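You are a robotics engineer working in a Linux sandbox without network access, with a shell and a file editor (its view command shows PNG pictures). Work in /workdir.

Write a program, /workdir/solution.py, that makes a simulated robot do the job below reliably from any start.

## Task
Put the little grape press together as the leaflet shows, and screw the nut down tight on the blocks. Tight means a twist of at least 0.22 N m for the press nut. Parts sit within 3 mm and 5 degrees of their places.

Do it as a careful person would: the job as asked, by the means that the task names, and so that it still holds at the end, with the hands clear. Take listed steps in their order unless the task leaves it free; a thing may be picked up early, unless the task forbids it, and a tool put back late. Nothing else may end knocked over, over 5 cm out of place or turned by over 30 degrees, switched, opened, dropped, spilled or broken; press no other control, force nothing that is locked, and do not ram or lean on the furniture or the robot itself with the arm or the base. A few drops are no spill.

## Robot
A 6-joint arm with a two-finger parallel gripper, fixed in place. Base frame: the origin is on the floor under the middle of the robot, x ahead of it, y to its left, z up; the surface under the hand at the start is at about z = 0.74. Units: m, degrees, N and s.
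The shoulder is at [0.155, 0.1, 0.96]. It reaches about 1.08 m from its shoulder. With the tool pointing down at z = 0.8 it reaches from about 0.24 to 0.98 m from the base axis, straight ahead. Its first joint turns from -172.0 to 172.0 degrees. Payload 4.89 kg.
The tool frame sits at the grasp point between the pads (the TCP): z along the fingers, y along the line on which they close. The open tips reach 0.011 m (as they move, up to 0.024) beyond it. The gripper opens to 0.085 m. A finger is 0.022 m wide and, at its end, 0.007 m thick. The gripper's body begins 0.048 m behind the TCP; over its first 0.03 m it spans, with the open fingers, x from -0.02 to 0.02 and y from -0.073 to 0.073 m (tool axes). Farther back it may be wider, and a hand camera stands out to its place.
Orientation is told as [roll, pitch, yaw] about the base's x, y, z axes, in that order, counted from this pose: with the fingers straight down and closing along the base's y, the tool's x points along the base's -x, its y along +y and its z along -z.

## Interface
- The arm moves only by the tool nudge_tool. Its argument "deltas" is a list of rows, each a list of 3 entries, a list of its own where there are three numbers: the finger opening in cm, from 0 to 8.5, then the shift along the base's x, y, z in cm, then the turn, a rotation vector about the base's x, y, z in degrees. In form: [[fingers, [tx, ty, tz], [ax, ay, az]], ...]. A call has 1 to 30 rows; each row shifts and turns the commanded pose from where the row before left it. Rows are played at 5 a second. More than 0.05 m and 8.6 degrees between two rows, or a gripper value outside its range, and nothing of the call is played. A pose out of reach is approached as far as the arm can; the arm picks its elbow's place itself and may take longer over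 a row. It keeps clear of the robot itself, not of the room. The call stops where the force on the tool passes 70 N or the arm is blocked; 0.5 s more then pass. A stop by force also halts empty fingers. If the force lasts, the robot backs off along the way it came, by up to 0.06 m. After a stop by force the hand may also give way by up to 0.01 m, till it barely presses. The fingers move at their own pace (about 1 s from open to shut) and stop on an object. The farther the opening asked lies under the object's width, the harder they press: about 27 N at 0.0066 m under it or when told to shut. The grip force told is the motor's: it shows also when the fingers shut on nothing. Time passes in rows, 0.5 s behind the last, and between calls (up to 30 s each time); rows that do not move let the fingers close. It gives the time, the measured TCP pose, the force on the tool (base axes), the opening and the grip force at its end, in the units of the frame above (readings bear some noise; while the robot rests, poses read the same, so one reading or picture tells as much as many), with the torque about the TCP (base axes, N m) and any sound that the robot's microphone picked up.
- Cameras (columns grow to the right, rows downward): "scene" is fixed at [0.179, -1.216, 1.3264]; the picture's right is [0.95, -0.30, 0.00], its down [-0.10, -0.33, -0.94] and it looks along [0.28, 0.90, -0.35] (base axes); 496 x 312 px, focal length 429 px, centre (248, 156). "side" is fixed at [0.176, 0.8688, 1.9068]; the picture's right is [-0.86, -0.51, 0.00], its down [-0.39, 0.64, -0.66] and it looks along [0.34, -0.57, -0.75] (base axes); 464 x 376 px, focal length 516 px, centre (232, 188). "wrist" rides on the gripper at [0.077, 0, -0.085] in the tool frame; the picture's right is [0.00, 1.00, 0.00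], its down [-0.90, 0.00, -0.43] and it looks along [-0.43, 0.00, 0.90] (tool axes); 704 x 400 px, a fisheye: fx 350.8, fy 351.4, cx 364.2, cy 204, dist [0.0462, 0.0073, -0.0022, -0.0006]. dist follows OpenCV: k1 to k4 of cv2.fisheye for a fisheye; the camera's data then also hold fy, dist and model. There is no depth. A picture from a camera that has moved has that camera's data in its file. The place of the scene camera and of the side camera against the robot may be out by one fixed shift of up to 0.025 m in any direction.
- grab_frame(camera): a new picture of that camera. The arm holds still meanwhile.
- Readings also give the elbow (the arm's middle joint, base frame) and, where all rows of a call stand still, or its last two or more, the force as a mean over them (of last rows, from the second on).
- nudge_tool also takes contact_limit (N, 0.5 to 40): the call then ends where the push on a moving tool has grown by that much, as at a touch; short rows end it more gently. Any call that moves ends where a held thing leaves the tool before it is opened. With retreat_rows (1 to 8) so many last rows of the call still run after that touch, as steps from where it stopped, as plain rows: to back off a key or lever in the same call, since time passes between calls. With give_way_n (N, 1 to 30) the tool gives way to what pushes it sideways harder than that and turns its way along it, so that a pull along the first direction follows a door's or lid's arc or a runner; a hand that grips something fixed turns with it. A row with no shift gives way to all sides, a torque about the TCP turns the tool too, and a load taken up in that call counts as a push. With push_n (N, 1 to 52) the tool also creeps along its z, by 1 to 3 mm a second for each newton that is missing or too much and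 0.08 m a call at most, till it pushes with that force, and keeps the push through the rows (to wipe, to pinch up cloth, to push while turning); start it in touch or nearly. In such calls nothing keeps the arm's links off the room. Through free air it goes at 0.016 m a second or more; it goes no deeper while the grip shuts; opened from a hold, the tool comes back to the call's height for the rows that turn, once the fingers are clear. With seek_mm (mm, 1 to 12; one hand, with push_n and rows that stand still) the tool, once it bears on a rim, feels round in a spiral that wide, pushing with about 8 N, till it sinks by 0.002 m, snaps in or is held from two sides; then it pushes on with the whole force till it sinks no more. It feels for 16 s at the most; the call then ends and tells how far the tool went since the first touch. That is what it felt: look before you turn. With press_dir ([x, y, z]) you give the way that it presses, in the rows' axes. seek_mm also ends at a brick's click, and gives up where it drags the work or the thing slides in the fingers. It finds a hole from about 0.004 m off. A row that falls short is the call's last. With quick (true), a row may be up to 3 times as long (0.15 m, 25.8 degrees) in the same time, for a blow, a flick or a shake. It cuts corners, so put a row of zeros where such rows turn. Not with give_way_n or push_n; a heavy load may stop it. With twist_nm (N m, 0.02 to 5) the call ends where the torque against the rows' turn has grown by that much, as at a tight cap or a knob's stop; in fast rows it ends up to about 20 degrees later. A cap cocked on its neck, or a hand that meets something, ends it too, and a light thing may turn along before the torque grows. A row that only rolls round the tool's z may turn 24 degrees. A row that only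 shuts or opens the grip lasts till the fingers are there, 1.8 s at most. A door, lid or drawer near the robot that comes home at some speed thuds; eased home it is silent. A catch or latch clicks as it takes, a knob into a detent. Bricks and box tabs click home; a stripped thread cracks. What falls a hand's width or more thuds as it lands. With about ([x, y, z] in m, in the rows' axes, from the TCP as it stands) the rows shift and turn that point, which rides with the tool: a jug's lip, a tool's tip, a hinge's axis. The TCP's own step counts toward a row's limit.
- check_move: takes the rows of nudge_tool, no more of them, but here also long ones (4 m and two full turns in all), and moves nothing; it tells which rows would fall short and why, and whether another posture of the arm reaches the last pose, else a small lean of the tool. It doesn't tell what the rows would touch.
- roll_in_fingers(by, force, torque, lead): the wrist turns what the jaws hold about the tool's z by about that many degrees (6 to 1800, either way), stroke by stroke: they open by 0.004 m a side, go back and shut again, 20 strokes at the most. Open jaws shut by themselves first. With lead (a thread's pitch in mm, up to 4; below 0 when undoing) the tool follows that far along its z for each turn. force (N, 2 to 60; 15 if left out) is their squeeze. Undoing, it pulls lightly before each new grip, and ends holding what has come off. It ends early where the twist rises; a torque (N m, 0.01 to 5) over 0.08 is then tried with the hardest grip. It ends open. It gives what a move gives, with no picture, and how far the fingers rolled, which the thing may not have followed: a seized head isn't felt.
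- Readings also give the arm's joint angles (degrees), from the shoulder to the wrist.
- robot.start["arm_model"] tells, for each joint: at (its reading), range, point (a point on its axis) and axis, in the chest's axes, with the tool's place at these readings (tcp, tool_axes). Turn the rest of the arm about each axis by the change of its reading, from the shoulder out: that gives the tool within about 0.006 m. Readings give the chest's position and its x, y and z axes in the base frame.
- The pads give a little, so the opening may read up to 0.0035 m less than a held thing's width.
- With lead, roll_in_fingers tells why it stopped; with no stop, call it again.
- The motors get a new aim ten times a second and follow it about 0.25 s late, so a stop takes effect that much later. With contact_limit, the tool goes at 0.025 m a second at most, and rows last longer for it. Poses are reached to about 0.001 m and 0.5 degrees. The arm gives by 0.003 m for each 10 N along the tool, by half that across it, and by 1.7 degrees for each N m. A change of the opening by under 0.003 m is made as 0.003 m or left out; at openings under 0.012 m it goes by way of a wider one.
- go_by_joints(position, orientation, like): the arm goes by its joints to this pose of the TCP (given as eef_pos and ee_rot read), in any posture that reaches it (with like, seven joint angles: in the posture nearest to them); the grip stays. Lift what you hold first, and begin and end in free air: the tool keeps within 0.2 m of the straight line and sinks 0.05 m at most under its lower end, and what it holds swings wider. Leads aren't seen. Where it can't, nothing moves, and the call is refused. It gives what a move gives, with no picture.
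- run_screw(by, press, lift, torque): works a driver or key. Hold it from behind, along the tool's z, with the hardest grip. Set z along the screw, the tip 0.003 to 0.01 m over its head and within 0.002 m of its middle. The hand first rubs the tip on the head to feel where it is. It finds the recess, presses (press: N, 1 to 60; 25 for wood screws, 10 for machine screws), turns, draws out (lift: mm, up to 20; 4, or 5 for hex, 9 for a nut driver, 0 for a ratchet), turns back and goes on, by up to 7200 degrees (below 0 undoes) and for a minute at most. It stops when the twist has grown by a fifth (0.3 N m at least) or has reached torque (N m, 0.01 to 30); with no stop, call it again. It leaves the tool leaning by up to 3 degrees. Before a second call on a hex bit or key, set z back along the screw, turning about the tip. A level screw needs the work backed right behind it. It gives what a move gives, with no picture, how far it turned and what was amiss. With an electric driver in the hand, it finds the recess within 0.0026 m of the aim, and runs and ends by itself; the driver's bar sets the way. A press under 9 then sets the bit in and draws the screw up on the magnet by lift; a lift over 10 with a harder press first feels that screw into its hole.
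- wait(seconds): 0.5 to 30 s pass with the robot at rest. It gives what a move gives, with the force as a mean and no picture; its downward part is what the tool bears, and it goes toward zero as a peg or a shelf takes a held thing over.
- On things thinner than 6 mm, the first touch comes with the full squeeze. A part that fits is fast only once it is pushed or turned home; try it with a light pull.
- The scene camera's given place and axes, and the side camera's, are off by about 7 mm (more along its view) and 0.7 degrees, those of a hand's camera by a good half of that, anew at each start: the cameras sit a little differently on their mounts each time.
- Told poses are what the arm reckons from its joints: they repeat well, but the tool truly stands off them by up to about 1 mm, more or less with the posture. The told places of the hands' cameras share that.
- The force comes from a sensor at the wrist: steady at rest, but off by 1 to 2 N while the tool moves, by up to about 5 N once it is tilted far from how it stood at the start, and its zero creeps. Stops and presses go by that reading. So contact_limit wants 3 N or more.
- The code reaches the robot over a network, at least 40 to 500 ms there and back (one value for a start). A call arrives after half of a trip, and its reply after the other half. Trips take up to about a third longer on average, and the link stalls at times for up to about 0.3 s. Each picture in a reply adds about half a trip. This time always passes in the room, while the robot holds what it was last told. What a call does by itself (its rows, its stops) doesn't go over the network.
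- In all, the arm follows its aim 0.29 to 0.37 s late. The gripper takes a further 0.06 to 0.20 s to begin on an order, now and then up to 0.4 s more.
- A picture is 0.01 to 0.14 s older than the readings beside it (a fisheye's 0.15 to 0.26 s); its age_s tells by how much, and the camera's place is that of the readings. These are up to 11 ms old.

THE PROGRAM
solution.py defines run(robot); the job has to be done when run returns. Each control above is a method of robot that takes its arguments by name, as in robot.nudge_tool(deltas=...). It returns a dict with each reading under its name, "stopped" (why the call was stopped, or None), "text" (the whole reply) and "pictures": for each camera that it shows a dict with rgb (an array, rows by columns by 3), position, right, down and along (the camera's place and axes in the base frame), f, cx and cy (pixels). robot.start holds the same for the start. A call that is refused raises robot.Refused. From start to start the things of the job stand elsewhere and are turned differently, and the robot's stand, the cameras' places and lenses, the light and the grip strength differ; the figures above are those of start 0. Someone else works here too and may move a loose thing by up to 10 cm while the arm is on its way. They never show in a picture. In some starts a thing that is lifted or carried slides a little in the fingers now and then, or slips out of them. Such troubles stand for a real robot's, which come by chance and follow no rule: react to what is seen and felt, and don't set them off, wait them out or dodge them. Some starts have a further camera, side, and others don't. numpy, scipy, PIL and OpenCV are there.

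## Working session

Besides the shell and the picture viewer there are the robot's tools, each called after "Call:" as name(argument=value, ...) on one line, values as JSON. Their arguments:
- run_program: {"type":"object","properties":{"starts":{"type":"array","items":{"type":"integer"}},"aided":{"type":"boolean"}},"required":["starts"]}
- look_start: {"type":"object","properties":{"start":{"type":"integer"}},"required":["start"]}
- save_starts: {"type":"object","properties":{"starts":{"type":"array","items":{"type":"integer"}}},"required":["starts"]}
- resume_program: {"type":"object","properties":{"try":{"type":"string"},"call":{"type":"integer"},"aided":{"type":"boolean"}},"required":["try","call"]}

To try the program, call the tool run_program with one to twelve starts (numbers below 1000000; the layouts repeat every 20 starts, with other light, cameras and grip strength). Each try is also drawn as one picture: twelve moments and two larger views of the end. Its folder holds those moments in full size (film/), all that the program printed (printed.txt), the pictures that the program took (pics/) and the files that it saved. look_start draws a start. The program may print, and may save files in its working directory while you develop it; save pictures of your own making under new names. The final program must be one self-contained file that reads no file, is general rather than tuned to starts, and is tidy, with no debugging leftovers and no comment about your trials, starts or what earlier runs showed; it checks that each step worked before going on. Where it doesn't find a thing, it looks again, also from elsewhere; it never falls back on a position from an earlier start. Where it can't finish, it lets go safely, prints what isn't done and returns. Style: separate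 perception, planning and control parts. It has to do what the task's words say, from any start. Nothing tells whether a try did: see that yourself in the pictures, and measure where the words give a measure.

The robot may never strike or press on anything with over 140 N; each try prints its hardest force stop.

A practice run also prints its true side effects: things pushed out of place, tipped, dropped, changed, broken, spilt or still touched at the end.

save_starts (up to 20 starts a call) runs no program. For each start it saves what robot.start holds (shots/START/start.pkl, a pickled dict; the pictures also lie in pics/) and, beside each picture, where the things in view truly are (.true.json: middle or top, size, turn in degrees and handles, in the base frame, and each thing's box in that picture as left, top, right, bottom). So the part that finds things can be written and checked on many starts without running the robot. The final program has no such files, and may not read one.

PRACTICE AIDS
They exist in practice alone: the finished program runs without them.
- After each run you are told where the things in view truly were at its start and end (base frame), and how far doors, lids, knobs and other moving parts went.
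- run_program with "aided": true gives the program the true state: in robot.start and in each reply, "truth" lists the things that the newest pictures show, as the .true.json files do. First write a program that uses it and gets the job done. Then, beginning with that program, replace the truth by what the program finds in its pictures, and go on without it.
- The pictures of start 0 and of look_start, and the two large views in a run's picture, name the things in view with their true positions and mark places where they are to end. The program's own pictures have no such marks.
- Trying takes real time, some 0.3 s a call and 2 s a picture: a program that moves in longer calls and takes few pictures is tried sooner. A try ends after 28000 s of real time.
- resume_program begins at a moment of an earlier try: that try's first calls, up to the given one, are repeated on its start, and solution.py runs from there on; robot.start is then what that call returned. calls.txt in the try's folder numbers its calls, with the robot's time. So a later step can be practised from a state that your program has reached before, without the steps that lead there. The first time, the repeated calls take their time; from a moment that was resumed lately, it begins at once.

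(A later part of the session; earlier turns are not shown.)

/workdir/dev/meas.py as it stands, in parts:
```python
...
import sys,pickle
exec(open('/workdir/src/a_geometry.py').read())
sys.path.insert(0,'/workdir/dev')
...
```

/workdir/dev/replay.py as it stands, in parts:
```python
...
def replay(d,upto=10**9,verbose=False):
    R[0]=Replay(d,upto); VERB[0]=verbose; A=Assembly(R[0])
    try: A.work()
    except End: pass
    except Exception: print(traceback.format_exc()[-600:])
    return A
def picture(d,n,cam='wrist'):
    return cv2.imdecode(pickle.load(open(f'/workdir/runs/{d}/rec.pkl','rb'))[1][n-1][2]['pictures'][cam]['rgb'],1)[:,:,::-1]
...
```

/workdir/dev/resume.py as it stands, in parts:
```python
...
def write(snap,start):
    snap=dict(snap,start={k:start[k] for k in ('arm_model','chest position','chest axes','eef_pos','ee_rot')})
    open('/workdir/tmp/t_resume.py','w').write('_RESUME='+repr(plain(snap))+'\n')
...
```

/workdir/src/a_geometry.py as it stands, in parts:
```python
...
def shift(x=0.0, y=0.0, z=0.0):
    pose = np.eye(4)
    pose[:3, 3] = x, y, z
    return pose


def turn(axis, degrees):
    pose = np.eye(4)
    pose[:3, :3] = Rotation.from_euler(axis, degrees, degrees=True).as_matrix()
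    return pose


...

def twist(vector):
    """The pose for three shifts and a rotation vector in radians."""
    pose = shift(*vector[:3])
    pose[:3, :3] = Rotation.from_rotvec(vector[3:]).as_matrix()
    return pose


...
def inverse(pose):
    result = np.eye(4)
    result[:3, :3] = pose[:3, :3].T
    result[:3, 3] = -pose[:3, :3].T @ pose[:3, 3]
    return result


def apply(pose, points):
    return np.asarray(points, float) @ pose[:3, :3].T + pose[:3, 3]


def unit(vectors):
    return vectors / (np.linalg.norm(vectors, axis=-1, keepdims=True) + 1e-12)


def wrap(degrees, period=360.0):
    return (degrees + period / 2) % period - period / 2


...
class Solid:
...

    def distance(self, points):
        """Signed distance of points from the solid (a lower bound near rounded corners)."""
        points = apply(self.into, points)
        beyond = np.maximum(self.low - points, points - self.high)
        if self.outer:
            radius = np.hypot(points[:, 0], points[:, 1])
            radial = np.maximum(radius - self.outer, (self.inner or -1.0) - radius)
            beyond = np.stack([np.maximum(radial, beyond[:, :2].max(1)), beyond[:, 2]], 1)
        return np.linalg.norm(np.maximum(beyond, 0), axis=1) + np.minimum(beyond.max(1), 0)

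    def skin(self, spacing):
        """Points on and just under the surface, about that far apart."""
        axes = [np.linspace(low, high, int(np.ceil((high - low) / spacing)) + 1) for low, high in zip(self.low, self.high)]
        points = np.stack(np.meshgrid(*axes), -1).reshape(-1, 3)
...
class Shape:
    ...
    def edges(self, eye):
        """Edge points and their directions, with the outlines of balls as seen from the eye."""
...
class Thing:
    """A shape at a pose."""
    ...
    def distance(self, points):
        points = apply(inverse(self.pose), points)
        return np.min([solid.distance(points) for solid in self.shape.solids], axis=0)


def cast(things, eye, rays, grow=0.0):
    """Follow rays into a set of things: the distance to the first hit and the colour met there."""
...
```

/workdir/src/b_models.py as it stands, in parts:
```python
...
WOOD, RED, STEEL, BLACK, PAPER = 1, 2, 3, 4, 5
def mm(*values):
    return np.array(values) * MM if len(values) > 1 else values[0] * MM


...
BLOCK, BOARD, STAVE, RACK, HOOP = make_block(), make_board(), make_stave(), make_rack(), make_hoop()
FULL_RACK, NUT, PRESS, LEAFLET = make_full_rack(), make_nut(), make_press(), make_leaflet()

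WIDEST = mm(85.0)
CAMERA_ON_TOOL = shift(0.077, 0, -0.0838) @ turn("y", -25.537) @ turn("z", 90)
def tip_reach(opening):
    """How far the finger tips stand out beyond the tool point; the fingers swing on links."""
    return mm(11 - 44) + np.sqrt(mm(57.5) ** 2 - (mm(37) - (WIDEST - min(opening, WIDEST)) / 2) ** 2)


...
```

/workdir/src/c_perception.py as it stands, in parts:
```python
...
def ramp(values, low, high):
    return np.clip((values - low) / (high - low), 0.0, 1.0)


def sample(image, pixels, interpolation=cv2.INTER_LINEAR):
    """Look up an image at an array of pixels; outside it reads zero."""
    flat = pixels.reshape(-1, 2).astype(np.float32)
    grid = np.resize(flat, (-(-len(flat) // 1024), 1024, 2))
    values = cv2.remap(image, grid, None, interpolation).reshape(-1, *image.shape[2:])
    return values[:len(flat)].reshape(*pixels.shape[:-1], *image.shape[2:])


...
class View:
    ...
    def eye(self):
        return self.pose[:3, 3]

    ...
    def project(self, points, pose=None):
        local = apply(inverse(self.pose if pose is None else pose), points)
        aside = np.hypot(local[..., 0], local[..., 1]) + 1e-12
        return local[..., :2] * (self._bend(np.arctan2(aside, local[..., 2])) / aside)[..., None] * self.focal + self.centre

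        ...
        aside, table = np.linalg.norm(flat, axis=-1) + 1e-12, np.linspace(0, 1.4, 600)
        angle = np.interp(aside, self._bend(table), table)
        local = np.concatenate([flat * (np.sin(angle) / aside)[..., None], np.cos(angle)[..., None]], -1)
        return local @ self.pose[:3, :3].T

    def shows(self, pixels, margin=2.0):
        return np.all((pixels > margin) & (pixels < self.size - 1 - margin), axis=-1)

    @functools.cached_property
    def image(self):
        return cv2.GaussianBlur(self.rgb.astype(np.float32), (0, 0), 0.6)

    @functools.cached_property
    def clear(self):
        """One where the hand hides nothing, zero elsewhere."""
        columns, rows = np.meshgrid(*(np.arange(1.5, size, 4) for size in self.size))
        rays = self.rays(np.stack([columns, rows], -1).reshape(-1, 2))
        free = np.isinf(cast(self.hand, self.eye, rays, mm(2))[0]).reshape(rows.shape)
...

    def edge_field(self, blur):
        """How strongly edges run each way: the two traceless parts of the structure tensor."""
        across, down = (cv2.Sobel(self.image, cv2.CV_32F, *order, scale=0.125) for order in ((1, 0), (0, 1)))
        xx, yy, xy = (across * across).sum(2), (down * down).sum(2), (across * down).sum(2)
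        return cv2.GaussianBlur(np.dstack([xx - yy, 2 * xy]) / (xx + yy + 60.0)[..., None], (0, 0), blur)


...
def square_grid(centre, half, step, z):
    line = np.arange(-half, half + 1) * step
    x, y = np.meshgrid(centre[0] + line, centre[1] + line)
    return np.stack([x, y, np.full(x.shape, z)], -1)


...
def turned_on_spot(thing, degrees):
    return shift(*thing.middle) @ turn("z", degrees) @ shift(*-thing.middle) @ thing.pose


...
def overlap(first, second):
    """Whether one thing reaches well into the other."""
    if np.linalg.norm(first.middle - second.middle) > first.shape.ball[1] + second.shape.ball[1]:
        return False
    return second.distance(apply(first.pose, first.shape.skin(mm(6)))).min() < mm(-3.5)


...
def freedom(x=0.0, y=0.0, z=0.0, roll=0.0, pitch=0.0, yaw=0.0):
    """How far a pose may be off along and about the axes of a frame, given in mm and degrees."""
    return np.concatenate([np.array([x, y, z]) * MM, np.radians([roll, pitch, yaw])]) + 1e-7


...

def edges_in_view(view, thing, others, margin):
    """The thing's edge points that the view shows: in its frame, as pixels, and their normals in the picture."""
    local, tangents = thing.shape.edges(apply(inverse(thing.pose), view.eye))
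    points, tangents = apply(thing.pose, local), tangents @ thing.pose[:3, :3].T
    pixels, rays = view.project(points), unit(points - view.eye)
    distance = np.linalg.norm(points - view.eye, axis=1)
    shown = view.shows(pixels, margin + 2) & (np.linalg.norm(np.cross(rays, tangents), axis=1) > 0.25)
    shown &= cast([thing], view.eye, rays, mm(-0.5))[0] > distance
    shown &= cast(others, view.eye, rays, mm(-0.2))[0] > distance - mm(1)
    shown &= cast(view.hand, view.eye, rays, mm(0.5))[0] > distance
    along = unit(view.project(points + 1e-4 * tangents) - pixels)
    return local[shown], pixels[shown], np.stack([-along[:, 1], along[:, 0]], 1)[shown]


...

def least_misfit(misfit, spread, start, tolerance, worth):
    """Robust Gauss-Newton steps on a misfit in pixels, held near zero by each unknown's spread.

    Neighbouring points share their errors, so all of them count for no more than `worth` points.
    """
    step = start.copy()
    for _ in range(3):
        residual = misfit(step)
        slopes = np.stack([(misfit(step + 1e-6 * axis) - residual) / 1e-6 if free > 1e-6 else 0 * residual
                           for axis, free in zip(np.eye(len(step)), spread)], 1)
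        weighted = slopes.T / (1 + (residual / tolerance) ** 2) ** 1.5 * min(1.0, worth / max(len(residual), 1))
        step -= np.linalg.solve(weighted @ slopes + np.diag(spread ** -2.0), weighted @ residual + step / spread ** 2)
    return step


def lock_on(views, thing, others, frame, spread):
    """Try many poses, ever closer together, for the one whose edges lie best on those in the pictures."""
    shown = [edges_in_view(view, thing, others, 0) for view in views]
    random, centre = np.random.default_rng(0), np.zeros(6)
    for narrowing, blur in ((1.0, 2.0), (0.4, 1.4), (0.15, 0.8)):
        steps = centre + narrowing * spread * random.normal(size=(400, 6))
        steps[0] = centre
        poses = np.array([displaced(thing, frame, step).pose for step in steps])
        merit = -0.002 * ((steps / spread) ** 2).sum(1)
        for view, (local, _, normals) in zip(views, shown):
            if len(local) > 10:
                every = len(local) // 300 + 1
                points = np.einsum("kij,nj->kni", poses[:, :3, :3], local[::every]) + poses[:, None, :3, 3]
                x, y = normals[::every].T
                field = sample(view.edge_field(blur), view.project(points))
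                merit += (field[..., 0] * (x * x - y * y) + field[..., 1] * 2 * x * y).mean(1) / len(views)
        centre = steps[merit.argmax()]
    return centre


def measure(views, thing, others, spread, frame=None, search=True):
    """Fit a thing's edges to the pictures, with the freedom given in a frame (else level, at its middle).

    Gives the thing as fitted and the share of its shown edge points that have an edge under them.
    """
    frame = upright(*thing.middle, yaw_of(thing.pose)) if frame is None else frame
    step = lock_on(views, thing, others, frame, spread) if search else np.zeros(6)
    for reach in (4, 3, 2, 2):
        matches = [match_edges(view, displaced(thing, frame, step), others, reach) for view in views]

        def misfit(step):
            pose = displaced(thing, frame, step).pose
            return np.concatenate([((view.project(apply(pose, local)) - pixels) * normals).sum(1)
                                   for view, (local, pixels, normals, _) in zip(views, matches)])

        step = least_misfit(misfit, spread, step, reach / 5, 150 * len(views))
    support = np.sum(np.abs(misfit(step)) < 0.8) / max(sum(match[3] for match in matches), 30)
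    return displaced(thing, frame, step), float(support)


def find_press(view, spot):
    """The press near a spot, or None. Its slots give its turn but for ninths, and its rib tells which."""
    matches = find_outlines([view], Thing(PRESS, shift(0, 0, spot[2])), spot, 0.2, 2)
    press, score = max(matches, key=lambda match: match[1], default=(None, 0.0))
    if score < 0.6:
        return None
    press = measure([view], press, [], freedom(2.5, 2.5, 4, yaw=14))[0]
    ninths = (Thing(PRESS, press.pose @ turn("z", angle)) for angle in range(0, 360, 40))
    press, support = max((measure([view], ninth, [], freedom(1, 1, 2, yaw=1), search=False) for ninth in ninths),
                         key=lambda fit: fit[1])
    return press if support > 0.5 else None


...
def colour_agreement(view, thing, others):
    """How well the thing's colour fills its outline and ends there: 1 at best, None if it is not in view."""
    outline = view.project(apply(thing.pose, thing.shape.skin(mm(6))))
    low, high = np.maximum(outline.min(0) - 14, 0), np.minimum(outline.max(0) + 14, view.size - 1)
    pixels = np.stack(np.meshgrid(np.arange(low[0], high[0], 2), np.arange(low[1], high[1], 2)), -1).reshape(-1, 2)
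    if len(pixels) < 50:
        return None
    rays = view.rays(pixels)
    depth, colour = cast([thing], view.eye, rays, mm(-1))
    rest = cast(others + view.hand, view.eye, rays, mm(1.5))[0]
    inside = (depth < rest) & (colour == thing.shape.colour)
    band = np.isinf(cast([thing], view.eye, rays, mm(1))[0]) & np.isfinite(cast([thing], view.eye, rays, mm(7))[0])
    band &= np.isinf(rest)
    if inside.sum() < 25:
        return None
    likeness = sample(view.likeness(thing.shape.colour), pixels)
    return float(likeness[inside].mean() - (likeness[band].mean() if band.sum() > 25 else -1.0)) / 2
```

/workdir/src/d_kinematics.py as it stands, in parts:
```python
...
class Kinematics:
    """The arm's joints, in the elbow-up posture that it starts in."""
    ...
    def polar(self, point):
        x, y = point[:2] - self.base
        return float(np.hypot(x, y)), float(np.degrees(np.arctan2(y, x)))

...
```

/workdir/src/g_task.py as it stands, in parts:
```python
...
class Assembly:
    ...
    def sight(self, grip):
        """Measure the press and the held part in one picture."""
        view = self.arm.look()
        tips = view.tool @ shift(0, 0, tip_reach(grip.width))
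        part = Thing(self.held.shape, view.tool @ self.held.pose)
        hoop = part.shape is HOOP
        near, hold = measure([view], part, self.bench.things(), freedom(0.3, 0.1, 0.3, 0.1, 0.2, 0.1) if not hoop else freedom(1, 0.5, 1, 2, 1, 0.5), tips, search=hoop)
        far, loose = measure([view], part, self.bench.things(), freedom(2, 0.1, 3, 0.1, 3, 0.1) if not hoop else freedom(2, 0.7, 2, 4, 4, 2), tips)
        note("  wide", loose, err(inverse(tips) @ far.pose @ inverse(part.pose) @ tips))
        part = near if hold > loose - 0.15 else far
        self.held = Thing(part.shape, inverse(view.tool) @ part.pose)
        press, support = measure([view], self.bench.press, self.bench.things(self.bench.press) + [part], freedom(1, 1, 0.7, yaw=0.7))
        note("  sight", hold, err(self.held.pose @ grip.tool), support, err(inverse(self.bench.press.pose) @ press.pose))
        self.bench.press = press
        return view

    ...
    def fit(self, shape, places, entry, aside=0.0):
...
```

Call:
resume_program(try="014_start3", call=340, aided=true)

```text
start 3: the program ran to its end; ended at 738 s after 30 calls; force stops 0; side effects: none; picture: runs/016_start3/film.png
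truly, at the start (base frame, m): grape press middle [0.729, 0.006, 0.827], turned 4.0 degrees; half board middle [0.526, -0.214, 0.758], turned -173.0 degrees; half board middle [0.5, -0.43, 0.758], turned -35.0 degrees; notched block middle [0.457, -0.023, 0.759], turned 106.0 degrees; notched block middle [0.485, -0.319, 0.759], turned 18.0 degrees; notched block middle [0.817, -0.26, 0.759], turned -125.0 degrees; notched block middle [0.625, -0.396, 0.759], turned -74.0 degrees; oak stave middle [0.462, 0.286, 0.798], turned -93.0 degrees; oak stave middle [0.46, 0.234, 0.798], turned -93.0 degrees; oak stave middle [0.457, 0.182, 0.798], turned -93.0 degrees; oak stave middle [0.507, 0.284, 0.798], turned -93.0 degrees; oak stave middle [0.505, 0.232, 0.798], turned -93.0 degrees; oak stave middle [0.502, 0.18, 0.798], turned -93.0 degrees; oak stave middle [0.552, 0.281, 0.798], turned -93.0 degrees; oak stave middle [0.549, 0.229, 0.798], turned -93.0 degrees; oak stave middle [0.547, 0.177, 0.798], turned -93.0 degrees
truly, at the end (base frame, m): grape press middle [0.729, 0.007, 0.827], turned 4.0 degrees; half board middle [0.73, -0.011, 0.803], turned -177.0 degrees; half board middle [0.728, 0.051, 0.803], turned 3.0 degrees; notched block middle [0.702, 0.019, 0.834], turned 92.0 degrees; notched block middle [0.757, 0.021, 0.834], turned 92.0 degrees; notched block middle [0.73, -0.008, 0.866], turned -178.0 degrees; notched block middle [0.729, 0.048, 0.866], turned 2.0 degrees; oak stave middle [0.766, 0.072, 0.835], turned -37.0 degrees; oak stave middle [0.786, -0.009, 0.835], turned 64.0 degrees; oak stave middle [0.674, -0.016, 0.835], turned 124.0 degrees; oak stave middle [0.71, -0.042, 0.835], turned 163.0 degrees; oak stave middle [0.663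, 0.027, 0.835], turned -96.0 degrees; oak stave middle [0.684, 0.066, 0.835], turned 43.0 degrees; oak stave middle [0.725, 0.085, 0.835], turned -176.0 degrees; oak stave middle [0.754, -0.04, 0.835], turned -157.0 degrees; oak stave middle [0.792, 0.034, 0.835], turned -76.0 degrees
```

```bash
cd /workdir; d=$(ls -d runs/* | tail -1); echo $d; cut -c1-190 $d/log.txt
```

```text
runs/016_start3
  1 open 78.5 [0.0, 1.1, 0.8] [-0.17, 0.01, 0.03] 0.0397 
  3 down -81.5 [-0.1, 0.5, 0.8] [-0.04, -0.03, 0.03] 0.0397 
  4    nut 0.7914 [0.1 -0.2 145.9 | 0.0 0.0 114.8] tool 68.4 0.5837 [-0.0 0.1 0.1 | 0.0 0.0 0.1] off [0.8 -0.3 37.1 | -70.9 -165.4 -0.3]
  5 near -46.5 [0.2, 0.6, 1.0] [-0.08, 0.01, 0.04] 0.0397 
  6 more -42.6 [-0.1, 0.3, 0.9] [-0.04, 0.01, 0.04] 0.0397 
  7 more -38.5 [-0.2, 0.3, 1.1] [-0.04, -0.05, 0.03] 0.0397 
  8 more -34.7 [0.3, 0.5, 0.7] [-0.06, -0.03, 0.15] 0.04 
  9 more -31.0 [0.5, 0.2, 0.6] [-0.01, 0.02, 0.16] 0.04 
 10 more -27.0 [0.3, 0.7, 0.7] [-0.09, 0.0, 0.17] 0.04 
 11 more -23.0 [0.6, 0.3, 0.4] [-0.02, 0.02, 0.19] 0.04 
 12 more -19.0 [0.4, 0.5, 0.7] [-0.08, -0.01, 0.25] 0.0403 
 13 more -15.2 [0.2, 0.4, 0.5] [-0.06, -0.03, 0.25] 0.0403 
 14    nut 0.838 [-0.1 -0.4 145.2 | 0.0 0.0 51.9] tool 2.0 0.5242 [0.3 0.0 -0.0 | 0.0 0.0 0.3] off [0.6 -0.8 37.3 | -75.9 -163.1 -0.4]
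 15 more -11.1 [0.2, 0.2, 0.7] [-0.05, -0.01, 0.33] 0.0403 
 16 more -7.3 [0.4, 0.1, 1.0] [-0.03, 0.01, 0.33] 0.0403 
 17 more -3.0 [0.6, 0.0, 0.6] [-0.01, 0.05, 0.38] 0.0406 
 18 more 0.7 [1.0, 0.5, 0.5] [-0.17, 0.13, 0.43] 0.0413 
 19 more 4.4 [0.5, 0.1, 0.6] [-0.04, 0.01, 0.55] 0.0413 
 20 more 8.3 [0.2, -0.1, 0.9] [-0.04, -0.03, 0.66] 0.0413 
 21 more 12.4 [2.7, -1.0, 0.0] [-0.04, 0.08, 0.07] 0.0403 
 22 more 16.2 [1.0, -2.5, 0.3] [-0.09, -0.04, 0.87] 0.0413 
 23    nut 0.8357 [-0.2 -0.5 145.3 | 0.0 0.0 21.7] tool -29.4 0.5709 [0.1 -0.1 0.1 | 0.0 0.0 0.2] off [-0.2 -0.0 37.8 | 77.5 162.2 0.1]
 24 more 19.5 [0.8, -3.6, 0.7] [-0.14, 0.03, 1.17] 0.039 
 25 !! nudge_tool stopped in row 1: the held thing left the tool; the commande []
 25 more 24.6 [0.5, -1.8, 0.3] [-0.09, -0.03, 0.79] 0.0445 stopped in row 1: the held thing left the tool; th
 26 more 25.9 [0.7, -0.8, 0.6] [0.07, -0.33, 1.52] 0.0429 
 27    nut 0.8601 [-0.2 -0.4 145.4 | 0.0 0.0 13.0] tool -39.1 0.6226 [0.1 -0.0 0.1 | 0.0 0.0 0.0] off [-0.1 -0.1 37.4 | 79.0 161.4 0.1]
 28 !! nudge_tool stopped in row 4: the held thing left the tool; the commande []
 28 back 11.3 [0.3, 0.4, 0.5] [-0.04, 0.05, 0.01] 0.04 stopped in row 4: the held thing left the tool; th
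 29    nut 0.8394 [-0.1 -0.7 145.9 | 0.0 0.0 14.1] tool -24.5 0.6283 [0.1 -0.3 0.2 | 0.0 0.0 1.1] off [-0.1 -0.1 36.7 | 59.4 169.6 -0.0]
 30 cpu 2.285
```

```bash
cd /workdir && python3 - <<'E'
p='src/a_geometry.py'; s=open(p).read()
s=s.replace('''    @functools.cached_property
    def ball(self):''','''    def distance(self, points):
        return np.min([solid.distance(points) for solid in self.solids], axis=0)

    @functools.lru_cache(maxsize=None)
    def layer(self, low, high, count):
        """So many points, spread at random, whose signed distance from the shape lies between two bounds."""
        middle, radius = self.ball
        points = middle + (radius + high) * np.random.default_rng(0).uniform(-1, 1, (60000, 3))
        distance = self.distance(points)
        return points[(low < distance) & (distance < high)][:count]

    @functools.cached_property
    def ball(self):''')
s=s.replace('''        points = apply(inverse(self.pose), points)
        return np.min([solid.distance(points) for solid in self.shape.solids], axis=0)
''','''        return self.shape.distance(apply(inverse(self.pose), points))

    def skin(self, spacing):
        return apply(self.pose, self.shape.skin(spacing))
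''')
s=s.replace('''def unit(vectors):''','''def apply_each(poses, points):
    """The points under each of many poses."""
    return points @ poses[:, :3, :3].transpose(0, 2, 1) + poses[:, None, :3, 3]


def about(point, pose):
    """The same turn, made about a point."""
    return shift(*point) @ pose @ shift(*-np.asarray(point))


def unit(vectors):''')
s=s.replace('''def twist(vector):
    """The pose for three shifts and a rotation vector in radians."""
    pose = shift(*vector[:3])
    pose[:3, :3] = Rotation.from_rotvec(vector[3:]).as_matrix()
    return pose
''','''def twist(vectors):
    """The pose for three shifts and a rotation vector in radians; or the poses for many of them."""
    vectors = np.asarray(vectors, float)
    poses = np.tile(np.eye(4), (*vectors.shape[:-1], 1, 1))
    poses[..., :3, :3], poses[..., :3, 3] = Rotation.from_rotvec(vectors[..., 3:]).as_matrix(), vectors[..., :3]
    return poses
''')
open(p,'w').write(s)

p='src/b_models.py'; s=open(p).read()
s=s.replace('''WIDEST = mm(85.0)''','''PARTS = [BOARD] * 2 + [BLOCK] * 4 + [STAVE] * 9 + [HOOP, NUT]

# Turns after which a part is the same.
SAME = {
    BOARD: [np.eye(4)],
    BLOCK: [np.eye(4)] + [about(BLOCK.ball[0], turn(axis, 180)) for axis in "zxy"],
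    STAVE: [np.eye(4), turn("z", 180)],
    HOOP: [turn("z", angle) for angle in range(0, 360, 30)],
    NUT: [np.eye(4), turn("z", 180)],
}


def resting(shape, orientation):
    """The pose in which a shape, so turned, touches the level z = 0 with its middle over the origin."""
    x, y, _ = apply(orientation, shape.ball[0])
    return shift(-x, -y, -apply(orientation, shape.skin(mm(3)))[:, 2].min()) @ orientation


# The ways in which a part is likeliest to lie after a fall.
LIES = {
    BOARD: [np.eye(4), turn("x", 180), turn("x", 115), turn("x", -125)],
    BLOCK: [np.eye(4), turn("x", 90), turn("y", 90)],
    STAVE: [np.eye(4), turn("x", 90), turn("y", 90)],
    HOOP: [np.eye(4), turn("x", 180)],
    NUT: [np.eye(4), turn("x", 124), turn("y", 60)],
}

WIDEST = mm(85.0)''')
open(p,'w').write(s)

p='src/c_perception.py'; s=open(p).read()
s=s.replace('''    return shift(*thing.middle) @ turn("z", degrees) @ shift(*-thing.middle) @ thing.pose''','''    return about(thing.middle, turn("z", degrees)) @ thing.pose''')
s=s.replace("second.distance(apply(first.pose, first.shape.skin(mm(6)))).min()","second.distance(first.skin(mm(6))).min()")
s=s.replace("view.project(apply(thing.pose, thing.shape.skin(mm(6))))","view.project(thing.skin(mm(6)))")
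a=s.index("def edges_in_view"); b=s.index("def least_misfit")
s=s[:a]+'''BESIDE = 2.5  # pixels from an edge at which the colour on either side of it is read


def edges_in_view(view, thing, others, margin):
    """The thing's edge points that the view shows.

    Gives them in its frame and as pixels, their normals in the picture, and which of their sides are its wood.
    """
    local, tangents = thing.shape.edges(apply(inverse(thing.pose), view.eye))
    points, tangents = apply(thing.pose, local), tangents @ thing.pose[:3, :3].T
    pixels, rays = view.project(points), unit(points - view.eye)
    distance = np.linalg.norm(points - view.eye, axis=1)
    shown = view.shows(pixels, margin + 2) & (np.linalg.norm(np.cross(rays, tangents), axis=1) > 0.25)
    shown &= cast([thing], view.eye, rays, mm(-0.5))[0] > distance
    shown &= cast(others, view.eye, rays, mm(-0.2))[0] > distance - mm(1)
    shown &= cast(view.hand, view.eye, rays, mm(0.5))[0] > distance
    along = unit(view.project(points + 1e-4 * tangents) - pixels)[shown]
    pixels, normals = pixels[shown], np.stack([-along[:, 1], along[:, 0]], 1)
    wooden = [cast([thing], view.eye, view.rays(pixels + way * BESIDE * normals))[1] == WOOD for way in (-1, 1)]
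    return local[shown], pixels, normals, wooden


def plausibility(view, pixels, normals, wooden):
    """Near 1 where edges have wood on the sides where they should, and small elsewhere; points go along axis -2."""
    weight = np.ones(pixels.shape[:-1])
    for way, side in zip((-1, 1), wooden):
        if side.any():
            likeness = sample(view.likeness(WOOD), pixels + way * BESIDE * normals)
            weight = np.minimum(weight, np.where(side, 0.15 + 0.85 * ramp(likeness, -0.9, 0.0), 1.0))
    return weight


def match_edges(view, thing, others, reach):
    """Look across each shown edge point, up to so many pixels, for the edge in the picture."""
    local, pixels, normals, wooden = edges_in_view(view, thing, others, reach)
    if not len(local):
        return local, pixels, normals, 0
    offsets = np.arange(-reach - 1, reach + 1.01, 0.5)
    across = pixels + offsets[:, None, None] * normals
    along = np.stack([normals[:, 1], -normals[:, 0]], 1)
    profile = np.mean([sample(view.image, across + aside * along, cv2.INTER_CUBIC) for aside in (-1.5, 0, 1.5)], 0)
    slope = np.linalg.norm(profile[2:] - profile[:-2], axis=2)
    before, here, after, offsets = slope[:-2], slope[1:-1], slope[2:], offsets[2:-2]
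    strength = here * plausibility(view, across[2:-2], normals, wooden) ** 2
    merit = ((here > before) & (here >= after) & (strength > 4)) * np.sqrt(strength)
    merit *= np.exp(-(offsets / reach) ** 2)[:, None]
    found = np.flatnonzero(merit.max(0) > 0)
    peak = merit[:, found].argmax(0)
    before, here, after = before[peak, found], here[peak, found], after[peak, found]
    offset = offsets[peak] + 0.25 * (before - after) / (before - 2 * here + after - 1e-9)
    return local[found], pixels[found] + offset[:, None] * normals[found], normals[found], len(local)


'''+s[b:]
a=s.index("def lock_on"); b=s.index("def measure(")
s=s[:a]+'''def edge_merit(view, poses, edges, blur):
    """For each of many poses, how well the edge points lie on edges of the picture: 1 at most."""
    local, _, normals, wooden = edges
    some = slice(None, None, len(local) // 250 + 1)
    pixels, (x, y) = view.project(apply_each(poses, local[some])), normals[some].T
    field = sample(view.edge_field(blur), pixels)
    along = field[..., 0] * (x * x - y * y) + field[..., 1] * 2 * x * y
    return (along * plausibility(view, pixels, normals[some], [side[some] for side in wooden])).mean(1)


def lock_on(views, thing, others, frame, spread, tries):
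    """Try many poses, ever closer round the best few, for the one whose edges lie best on those in the pictures."""
    shown = [(view, edges_in_view(view, thing, others, 0)) for view in views]
    shown = [(view, edges) for view, edges in shown if len(edges[0]) > 10]
    random, best = np.random.default_rng(0), np.zeros((8, 6))
    for narrowing, blur in ((1.0, 2.4), (0.35, 1.6), (0.12, 1.1), (0.05, 0.8)):
        steps = best[:, None] + narrowing * spread * random.normal(size=(len(best), tries // len(best), 6))
        steps[:, 0] = best
        poses = frame @ twist(steps.reshape(-1, 6)) @ inverse(frame) @ thing.pose
        merit = sum(edge_merit(view, poses, edges, blur) for view, edges in shown) / max(len(shown), 1)
        merit = (merit - 0.002 * ((steps.reshape(-1, 6) / spread) ** 2).sum(1)).reshape(len(best), -1)
        best = steps[np.arange(len(best)), merit.argmax(1)]
    return best[merit.max(1).argmax()]


'''+s[b:]
s=s.replace("def measure(views, thing, others, spread, frame=None, search=True):","def measure(views, thing, others, spread, frame=None, tries=400):")
s=s.replace("step = lock_on(views, thing, others, frame, spread) if search else np.zeros(6)","step = lock_on(views, thing, others, frame, spread, tries) if tries else np.zeros(6)")
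s=s.replace("search=False","tries=0")
s=s.replace('''    def edge_field(self, blur):''','''    @functools.lru_cache(maxsize=32)
    def edge_field(self, blur):''')
s+='''

def measure_hold(view, part, others, width, slack):
    """Measure a part between the fingers, where it can only slide and swivel.

    It is taken to lie within the slack of where it was, unless it fits clearly better farther off.
    """
    tips = view.tool @ shift(0, 0, tip_reach(width))
    play = freedom(0, 0.5, 0, 1.5, 0, 0.5) if part.shape is HOOP else freedom(0, 0.15, 0, 0.1, 0, 0.2)
    steady = measure([view], part, others, slack + play, tips, 0 if slack[0] < mm(0.5) else 400)
    slid = max((measure([view], part, others, size * freedom(2, 0, 4, pitch=4) + play, tips, 2400) for size in (1, 3)),
               key=lambda fit: fit[1])
    return slid if slid[1] > steady[1] + 0.1 else steady


# ---- Finding a part that may lie any way, on anything ----------------------------------

class Evidence:
    """Cells round a spot: positive where the views agree on something unknown of a colour, negative where not."""

    STEP = mm(3)

    def __init__(self, views, colour, known, centre, radius):
        half = int(radius / self.STEP)
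        cells = np.stack([square_grid(centre, half, self.STEP, centre[2] + z) for z in np.arange(-0.5, 72) * self.STEP])
        self.corner, self.cells = cells[0, 0, 0], cells
        favour, against = np.zeros((2, *cells.shape[:3]), np.float32)
        for view in views:
            columns, rows = np.meshgrid(*(np.arange(0.5, size, 2) for size in view.size))
            depth, met = cast(known, view.eye, view.rays(np.stack([columns, rows], -1).reshape(-1, 2)), mm(1))
            depth, explained = (cv2.resize(image.reshape(rows.shape).astype(np.float32), tuple(view.size))
                                for image in (np.minimum(depth, 9.0), met == colour))
            likeness = view.likeness(colour)
            seen = sample(np.dstack([np.minimum(likeness, 1 - explained), depth]), view.project(cells))
            vote = seen[..., 0] * (np.linalg.norm(cells - view.eye, axis=-1) < seen[..., 1])
            favour, against = favour + np.maximum(vote, 0), against + np.maximum(-vote, 0)
        self.values = np.clip(favour / len(views) * (1 - np.minimum(against, 1)) - against / 2, -1, 1)
        self.values[0] = -1
        for thing in known:
            self.values[self._index(thing.skin(self.STEP))] = -1
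        self.values[-1] = self.values[:, [0, -1]] = self.values[:, :, [0, -1]] = -0.5

    def _index(self, points):
        index = np.round((points - self.corner) / self.STEP).astype(np.int32)
        return tuple(np.clip(index[..., 2 - axis], 0, size - 1) for axis, size in enumerate(self.values.shape))

    def score(self, shape, poses):
        """For each pose, how well the shape lies in the evidence and how little of it is left round the shape."""
        inside = self.values[self._index(apply_each(poses, shape.layer(mm(-20), mm(-1.5), 160)))]
        outside = self.values[self._index(apply_each(poses, shape.layer(mm(3), mm(8), 120)))]
        return inside.mean(1) - 0.5 * np.maximum(outside, 0).mean(1)

    def candidates(self, shape, count):
        """The best-scoring distinct poses, found by climbing from many random ones."""
        random, tries = np.random.default_rng(0), 24000
        weights = np.maximum(ndimage.uniform_filter(np.maximum(self.values, 0), 3).ravel(), 0).astype(float) ** 2 + 1e-9
        spots = self.cells.reshape(-1, 3)[random.choice(weights.size, tries, p=weights / weights.sum())]
        poses = twist(np.outer(random.uniform(0, 2 * np.pi, tries), (0, 0, 0, 0, 0, 1)))
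        poses = poses @ np.array(LIES[shape])[random.integers(len(LIES[shape]), size=tries)]
        poses[::2, :3, :3] = Rotation.random(tries // 2, random_state=0).as_matrix()
        core = shape.layer(mm(-20), mm(-1.5), 160)
        poses[:, :3, 3] = spots - np.einsum("kij,kj->ki", poses[:, :3, :3], core[random.integers(len(core), size=tries)])
        into, out = shift(*shape.ball[0]), shift(*-shape.ball[0])
        for keep, size in ((400, 1.0), (400, 0.7), (300, 0.5), (200, 0.35), (120, 0.25), (120, 0.15), (120, 0.1)):
            poses = poses[np.argsort(-self.score(shape, poses))[:keep]]
            steps = size * freedom(8, 8, 8, 14, 14, 14) * random.normal(size=(keep, 24, 6))
            steps[:, 0] = 0
            varied = poses[:, None] @ into @ twist(steps.reshape(-1, 6)).reshape(keep, -1, 4, 4) @ out
            poses = varied[np.arange(keep), self.score(shape, varied.reshape(-1, 4, 4)).reshape(keep, -1).argmax(1)]
        scores, found = self.score(shape, poses), []
        for k in np.argsort(-scores):
            skin = apply(poses[k], shape.skin(mm(12)))
            if len(found) < count and scores[k] > 0.02 and all(other.distance(skin).max() > mm(5) for other in found):
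                found.append(Thing(shape, poses[k]))
        return found


def locate(views, shape, known, centre, radius):
    """A part of that shape near a spot on the table's level, however it lies, with its support; or (None, 0)."""
    best = (None, 0.0)
    for guess in Evidence(views, shape.colour, known, centre, radius).candidates(shape, 8):
        thing, support = measure(views, guess, known, freedom(2, 2, 3, 4, 4, 3), tries=640)
        if support > best[1] and not any(overlap(thing, other) for other in known):
            best = thing, support
    return best
'''
open(p,'w').write(s)
E
sed -i 's/search=hoop/tries=400*hoop/' src/g_task.py
cat > /tmp/t.py <<'E'
exec(open('/workdir/dev/replay.py').read())
st,calls=pickle.load(open('/workdir/runs/012_start0/rec.pkl','rb'))
K=Kinematics(st); print(np.round(K.points,3)); print(np.round(K.axes,2)); print(K.home[:3,3],K.start)
for s in (BLOCK,BOARD,STAVE,HOOP,NUT): print(s.name,len(s.layer(mm(-20),mm(-1.5),160)),len(s.layer(mm(3),mm(8),120)))
for i in range(20):
    st=pickle.load(open(f'/workdir/shots/{i}/start.pkl','rb')); K=Kinematics(st); T={}
    for f in glob.glob(f'/workdir/shots/{i}/pics/*.true.json'):
        j=json.load(open(f)); j=j if isinstance(j,list) else j['things']
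        for t in j: T[tuple(t['centre'])]=t
    far=[(t['name'][:7],round(K.polar(np.array(c))[0],3),round(K.polar(np.array(c))[1]),round(wrap(t['yaw']-K.polar(np.array(c))[1],180))) for c,t in T.items() if K.polar(np.array(c))[0]>.88 or K.polar(np.array(c))[0]<.3]
    print(i,len(T),far)
E
python3 /tmp/t.py
```

```text
[[ 0.06  -0.     0.96 ]
 [ 0.155  0.1    0.96 ]
 [-0.017  0.083  1.37 ]
 [ 0.263 -0.183  1.301]
 [ 0.35  -0.091  1.301]
 [ 0.423 -0.16   1.201]]
[[ 0.    0.    1.  ]
 [ 0.69  0.72  0.  ]
 [ 0.69  0.72  0.  ]
 [-0.69 -0.72  0.  ]
 [-0.72  0.69  0.  ]
 [-0.    0.   -1.  ]]
[ 0.4226 -0.16    1.0595] [-43.57 -15.42 115.44 100.01  90.01 -43.59]
block 160 120
half board 160 120
stave 160 120
hoop 160 120
nut 160 120
0 16 []
1 16 []
2 16 [('half bo', 0.945, -88, 49), ('notched', 0.903, -68, 73)]
3 16 []
4 16 [('notched', 0.987, -87, -52)]
5 16 [('notched', 0.978, 17, 16)]
6 16 []
7 16 []
8 16 []
9 16 []
10 16 []
11 16 []
12 16 []
13 16 []
14 16 [('notched', 0.893, -24, 39)]
15 16 []
16 16 []
17 16 [('notched', 0.899, -80, -74)]
18 16 []
19 16 [('notched', 0.906, -24, -85)]
```

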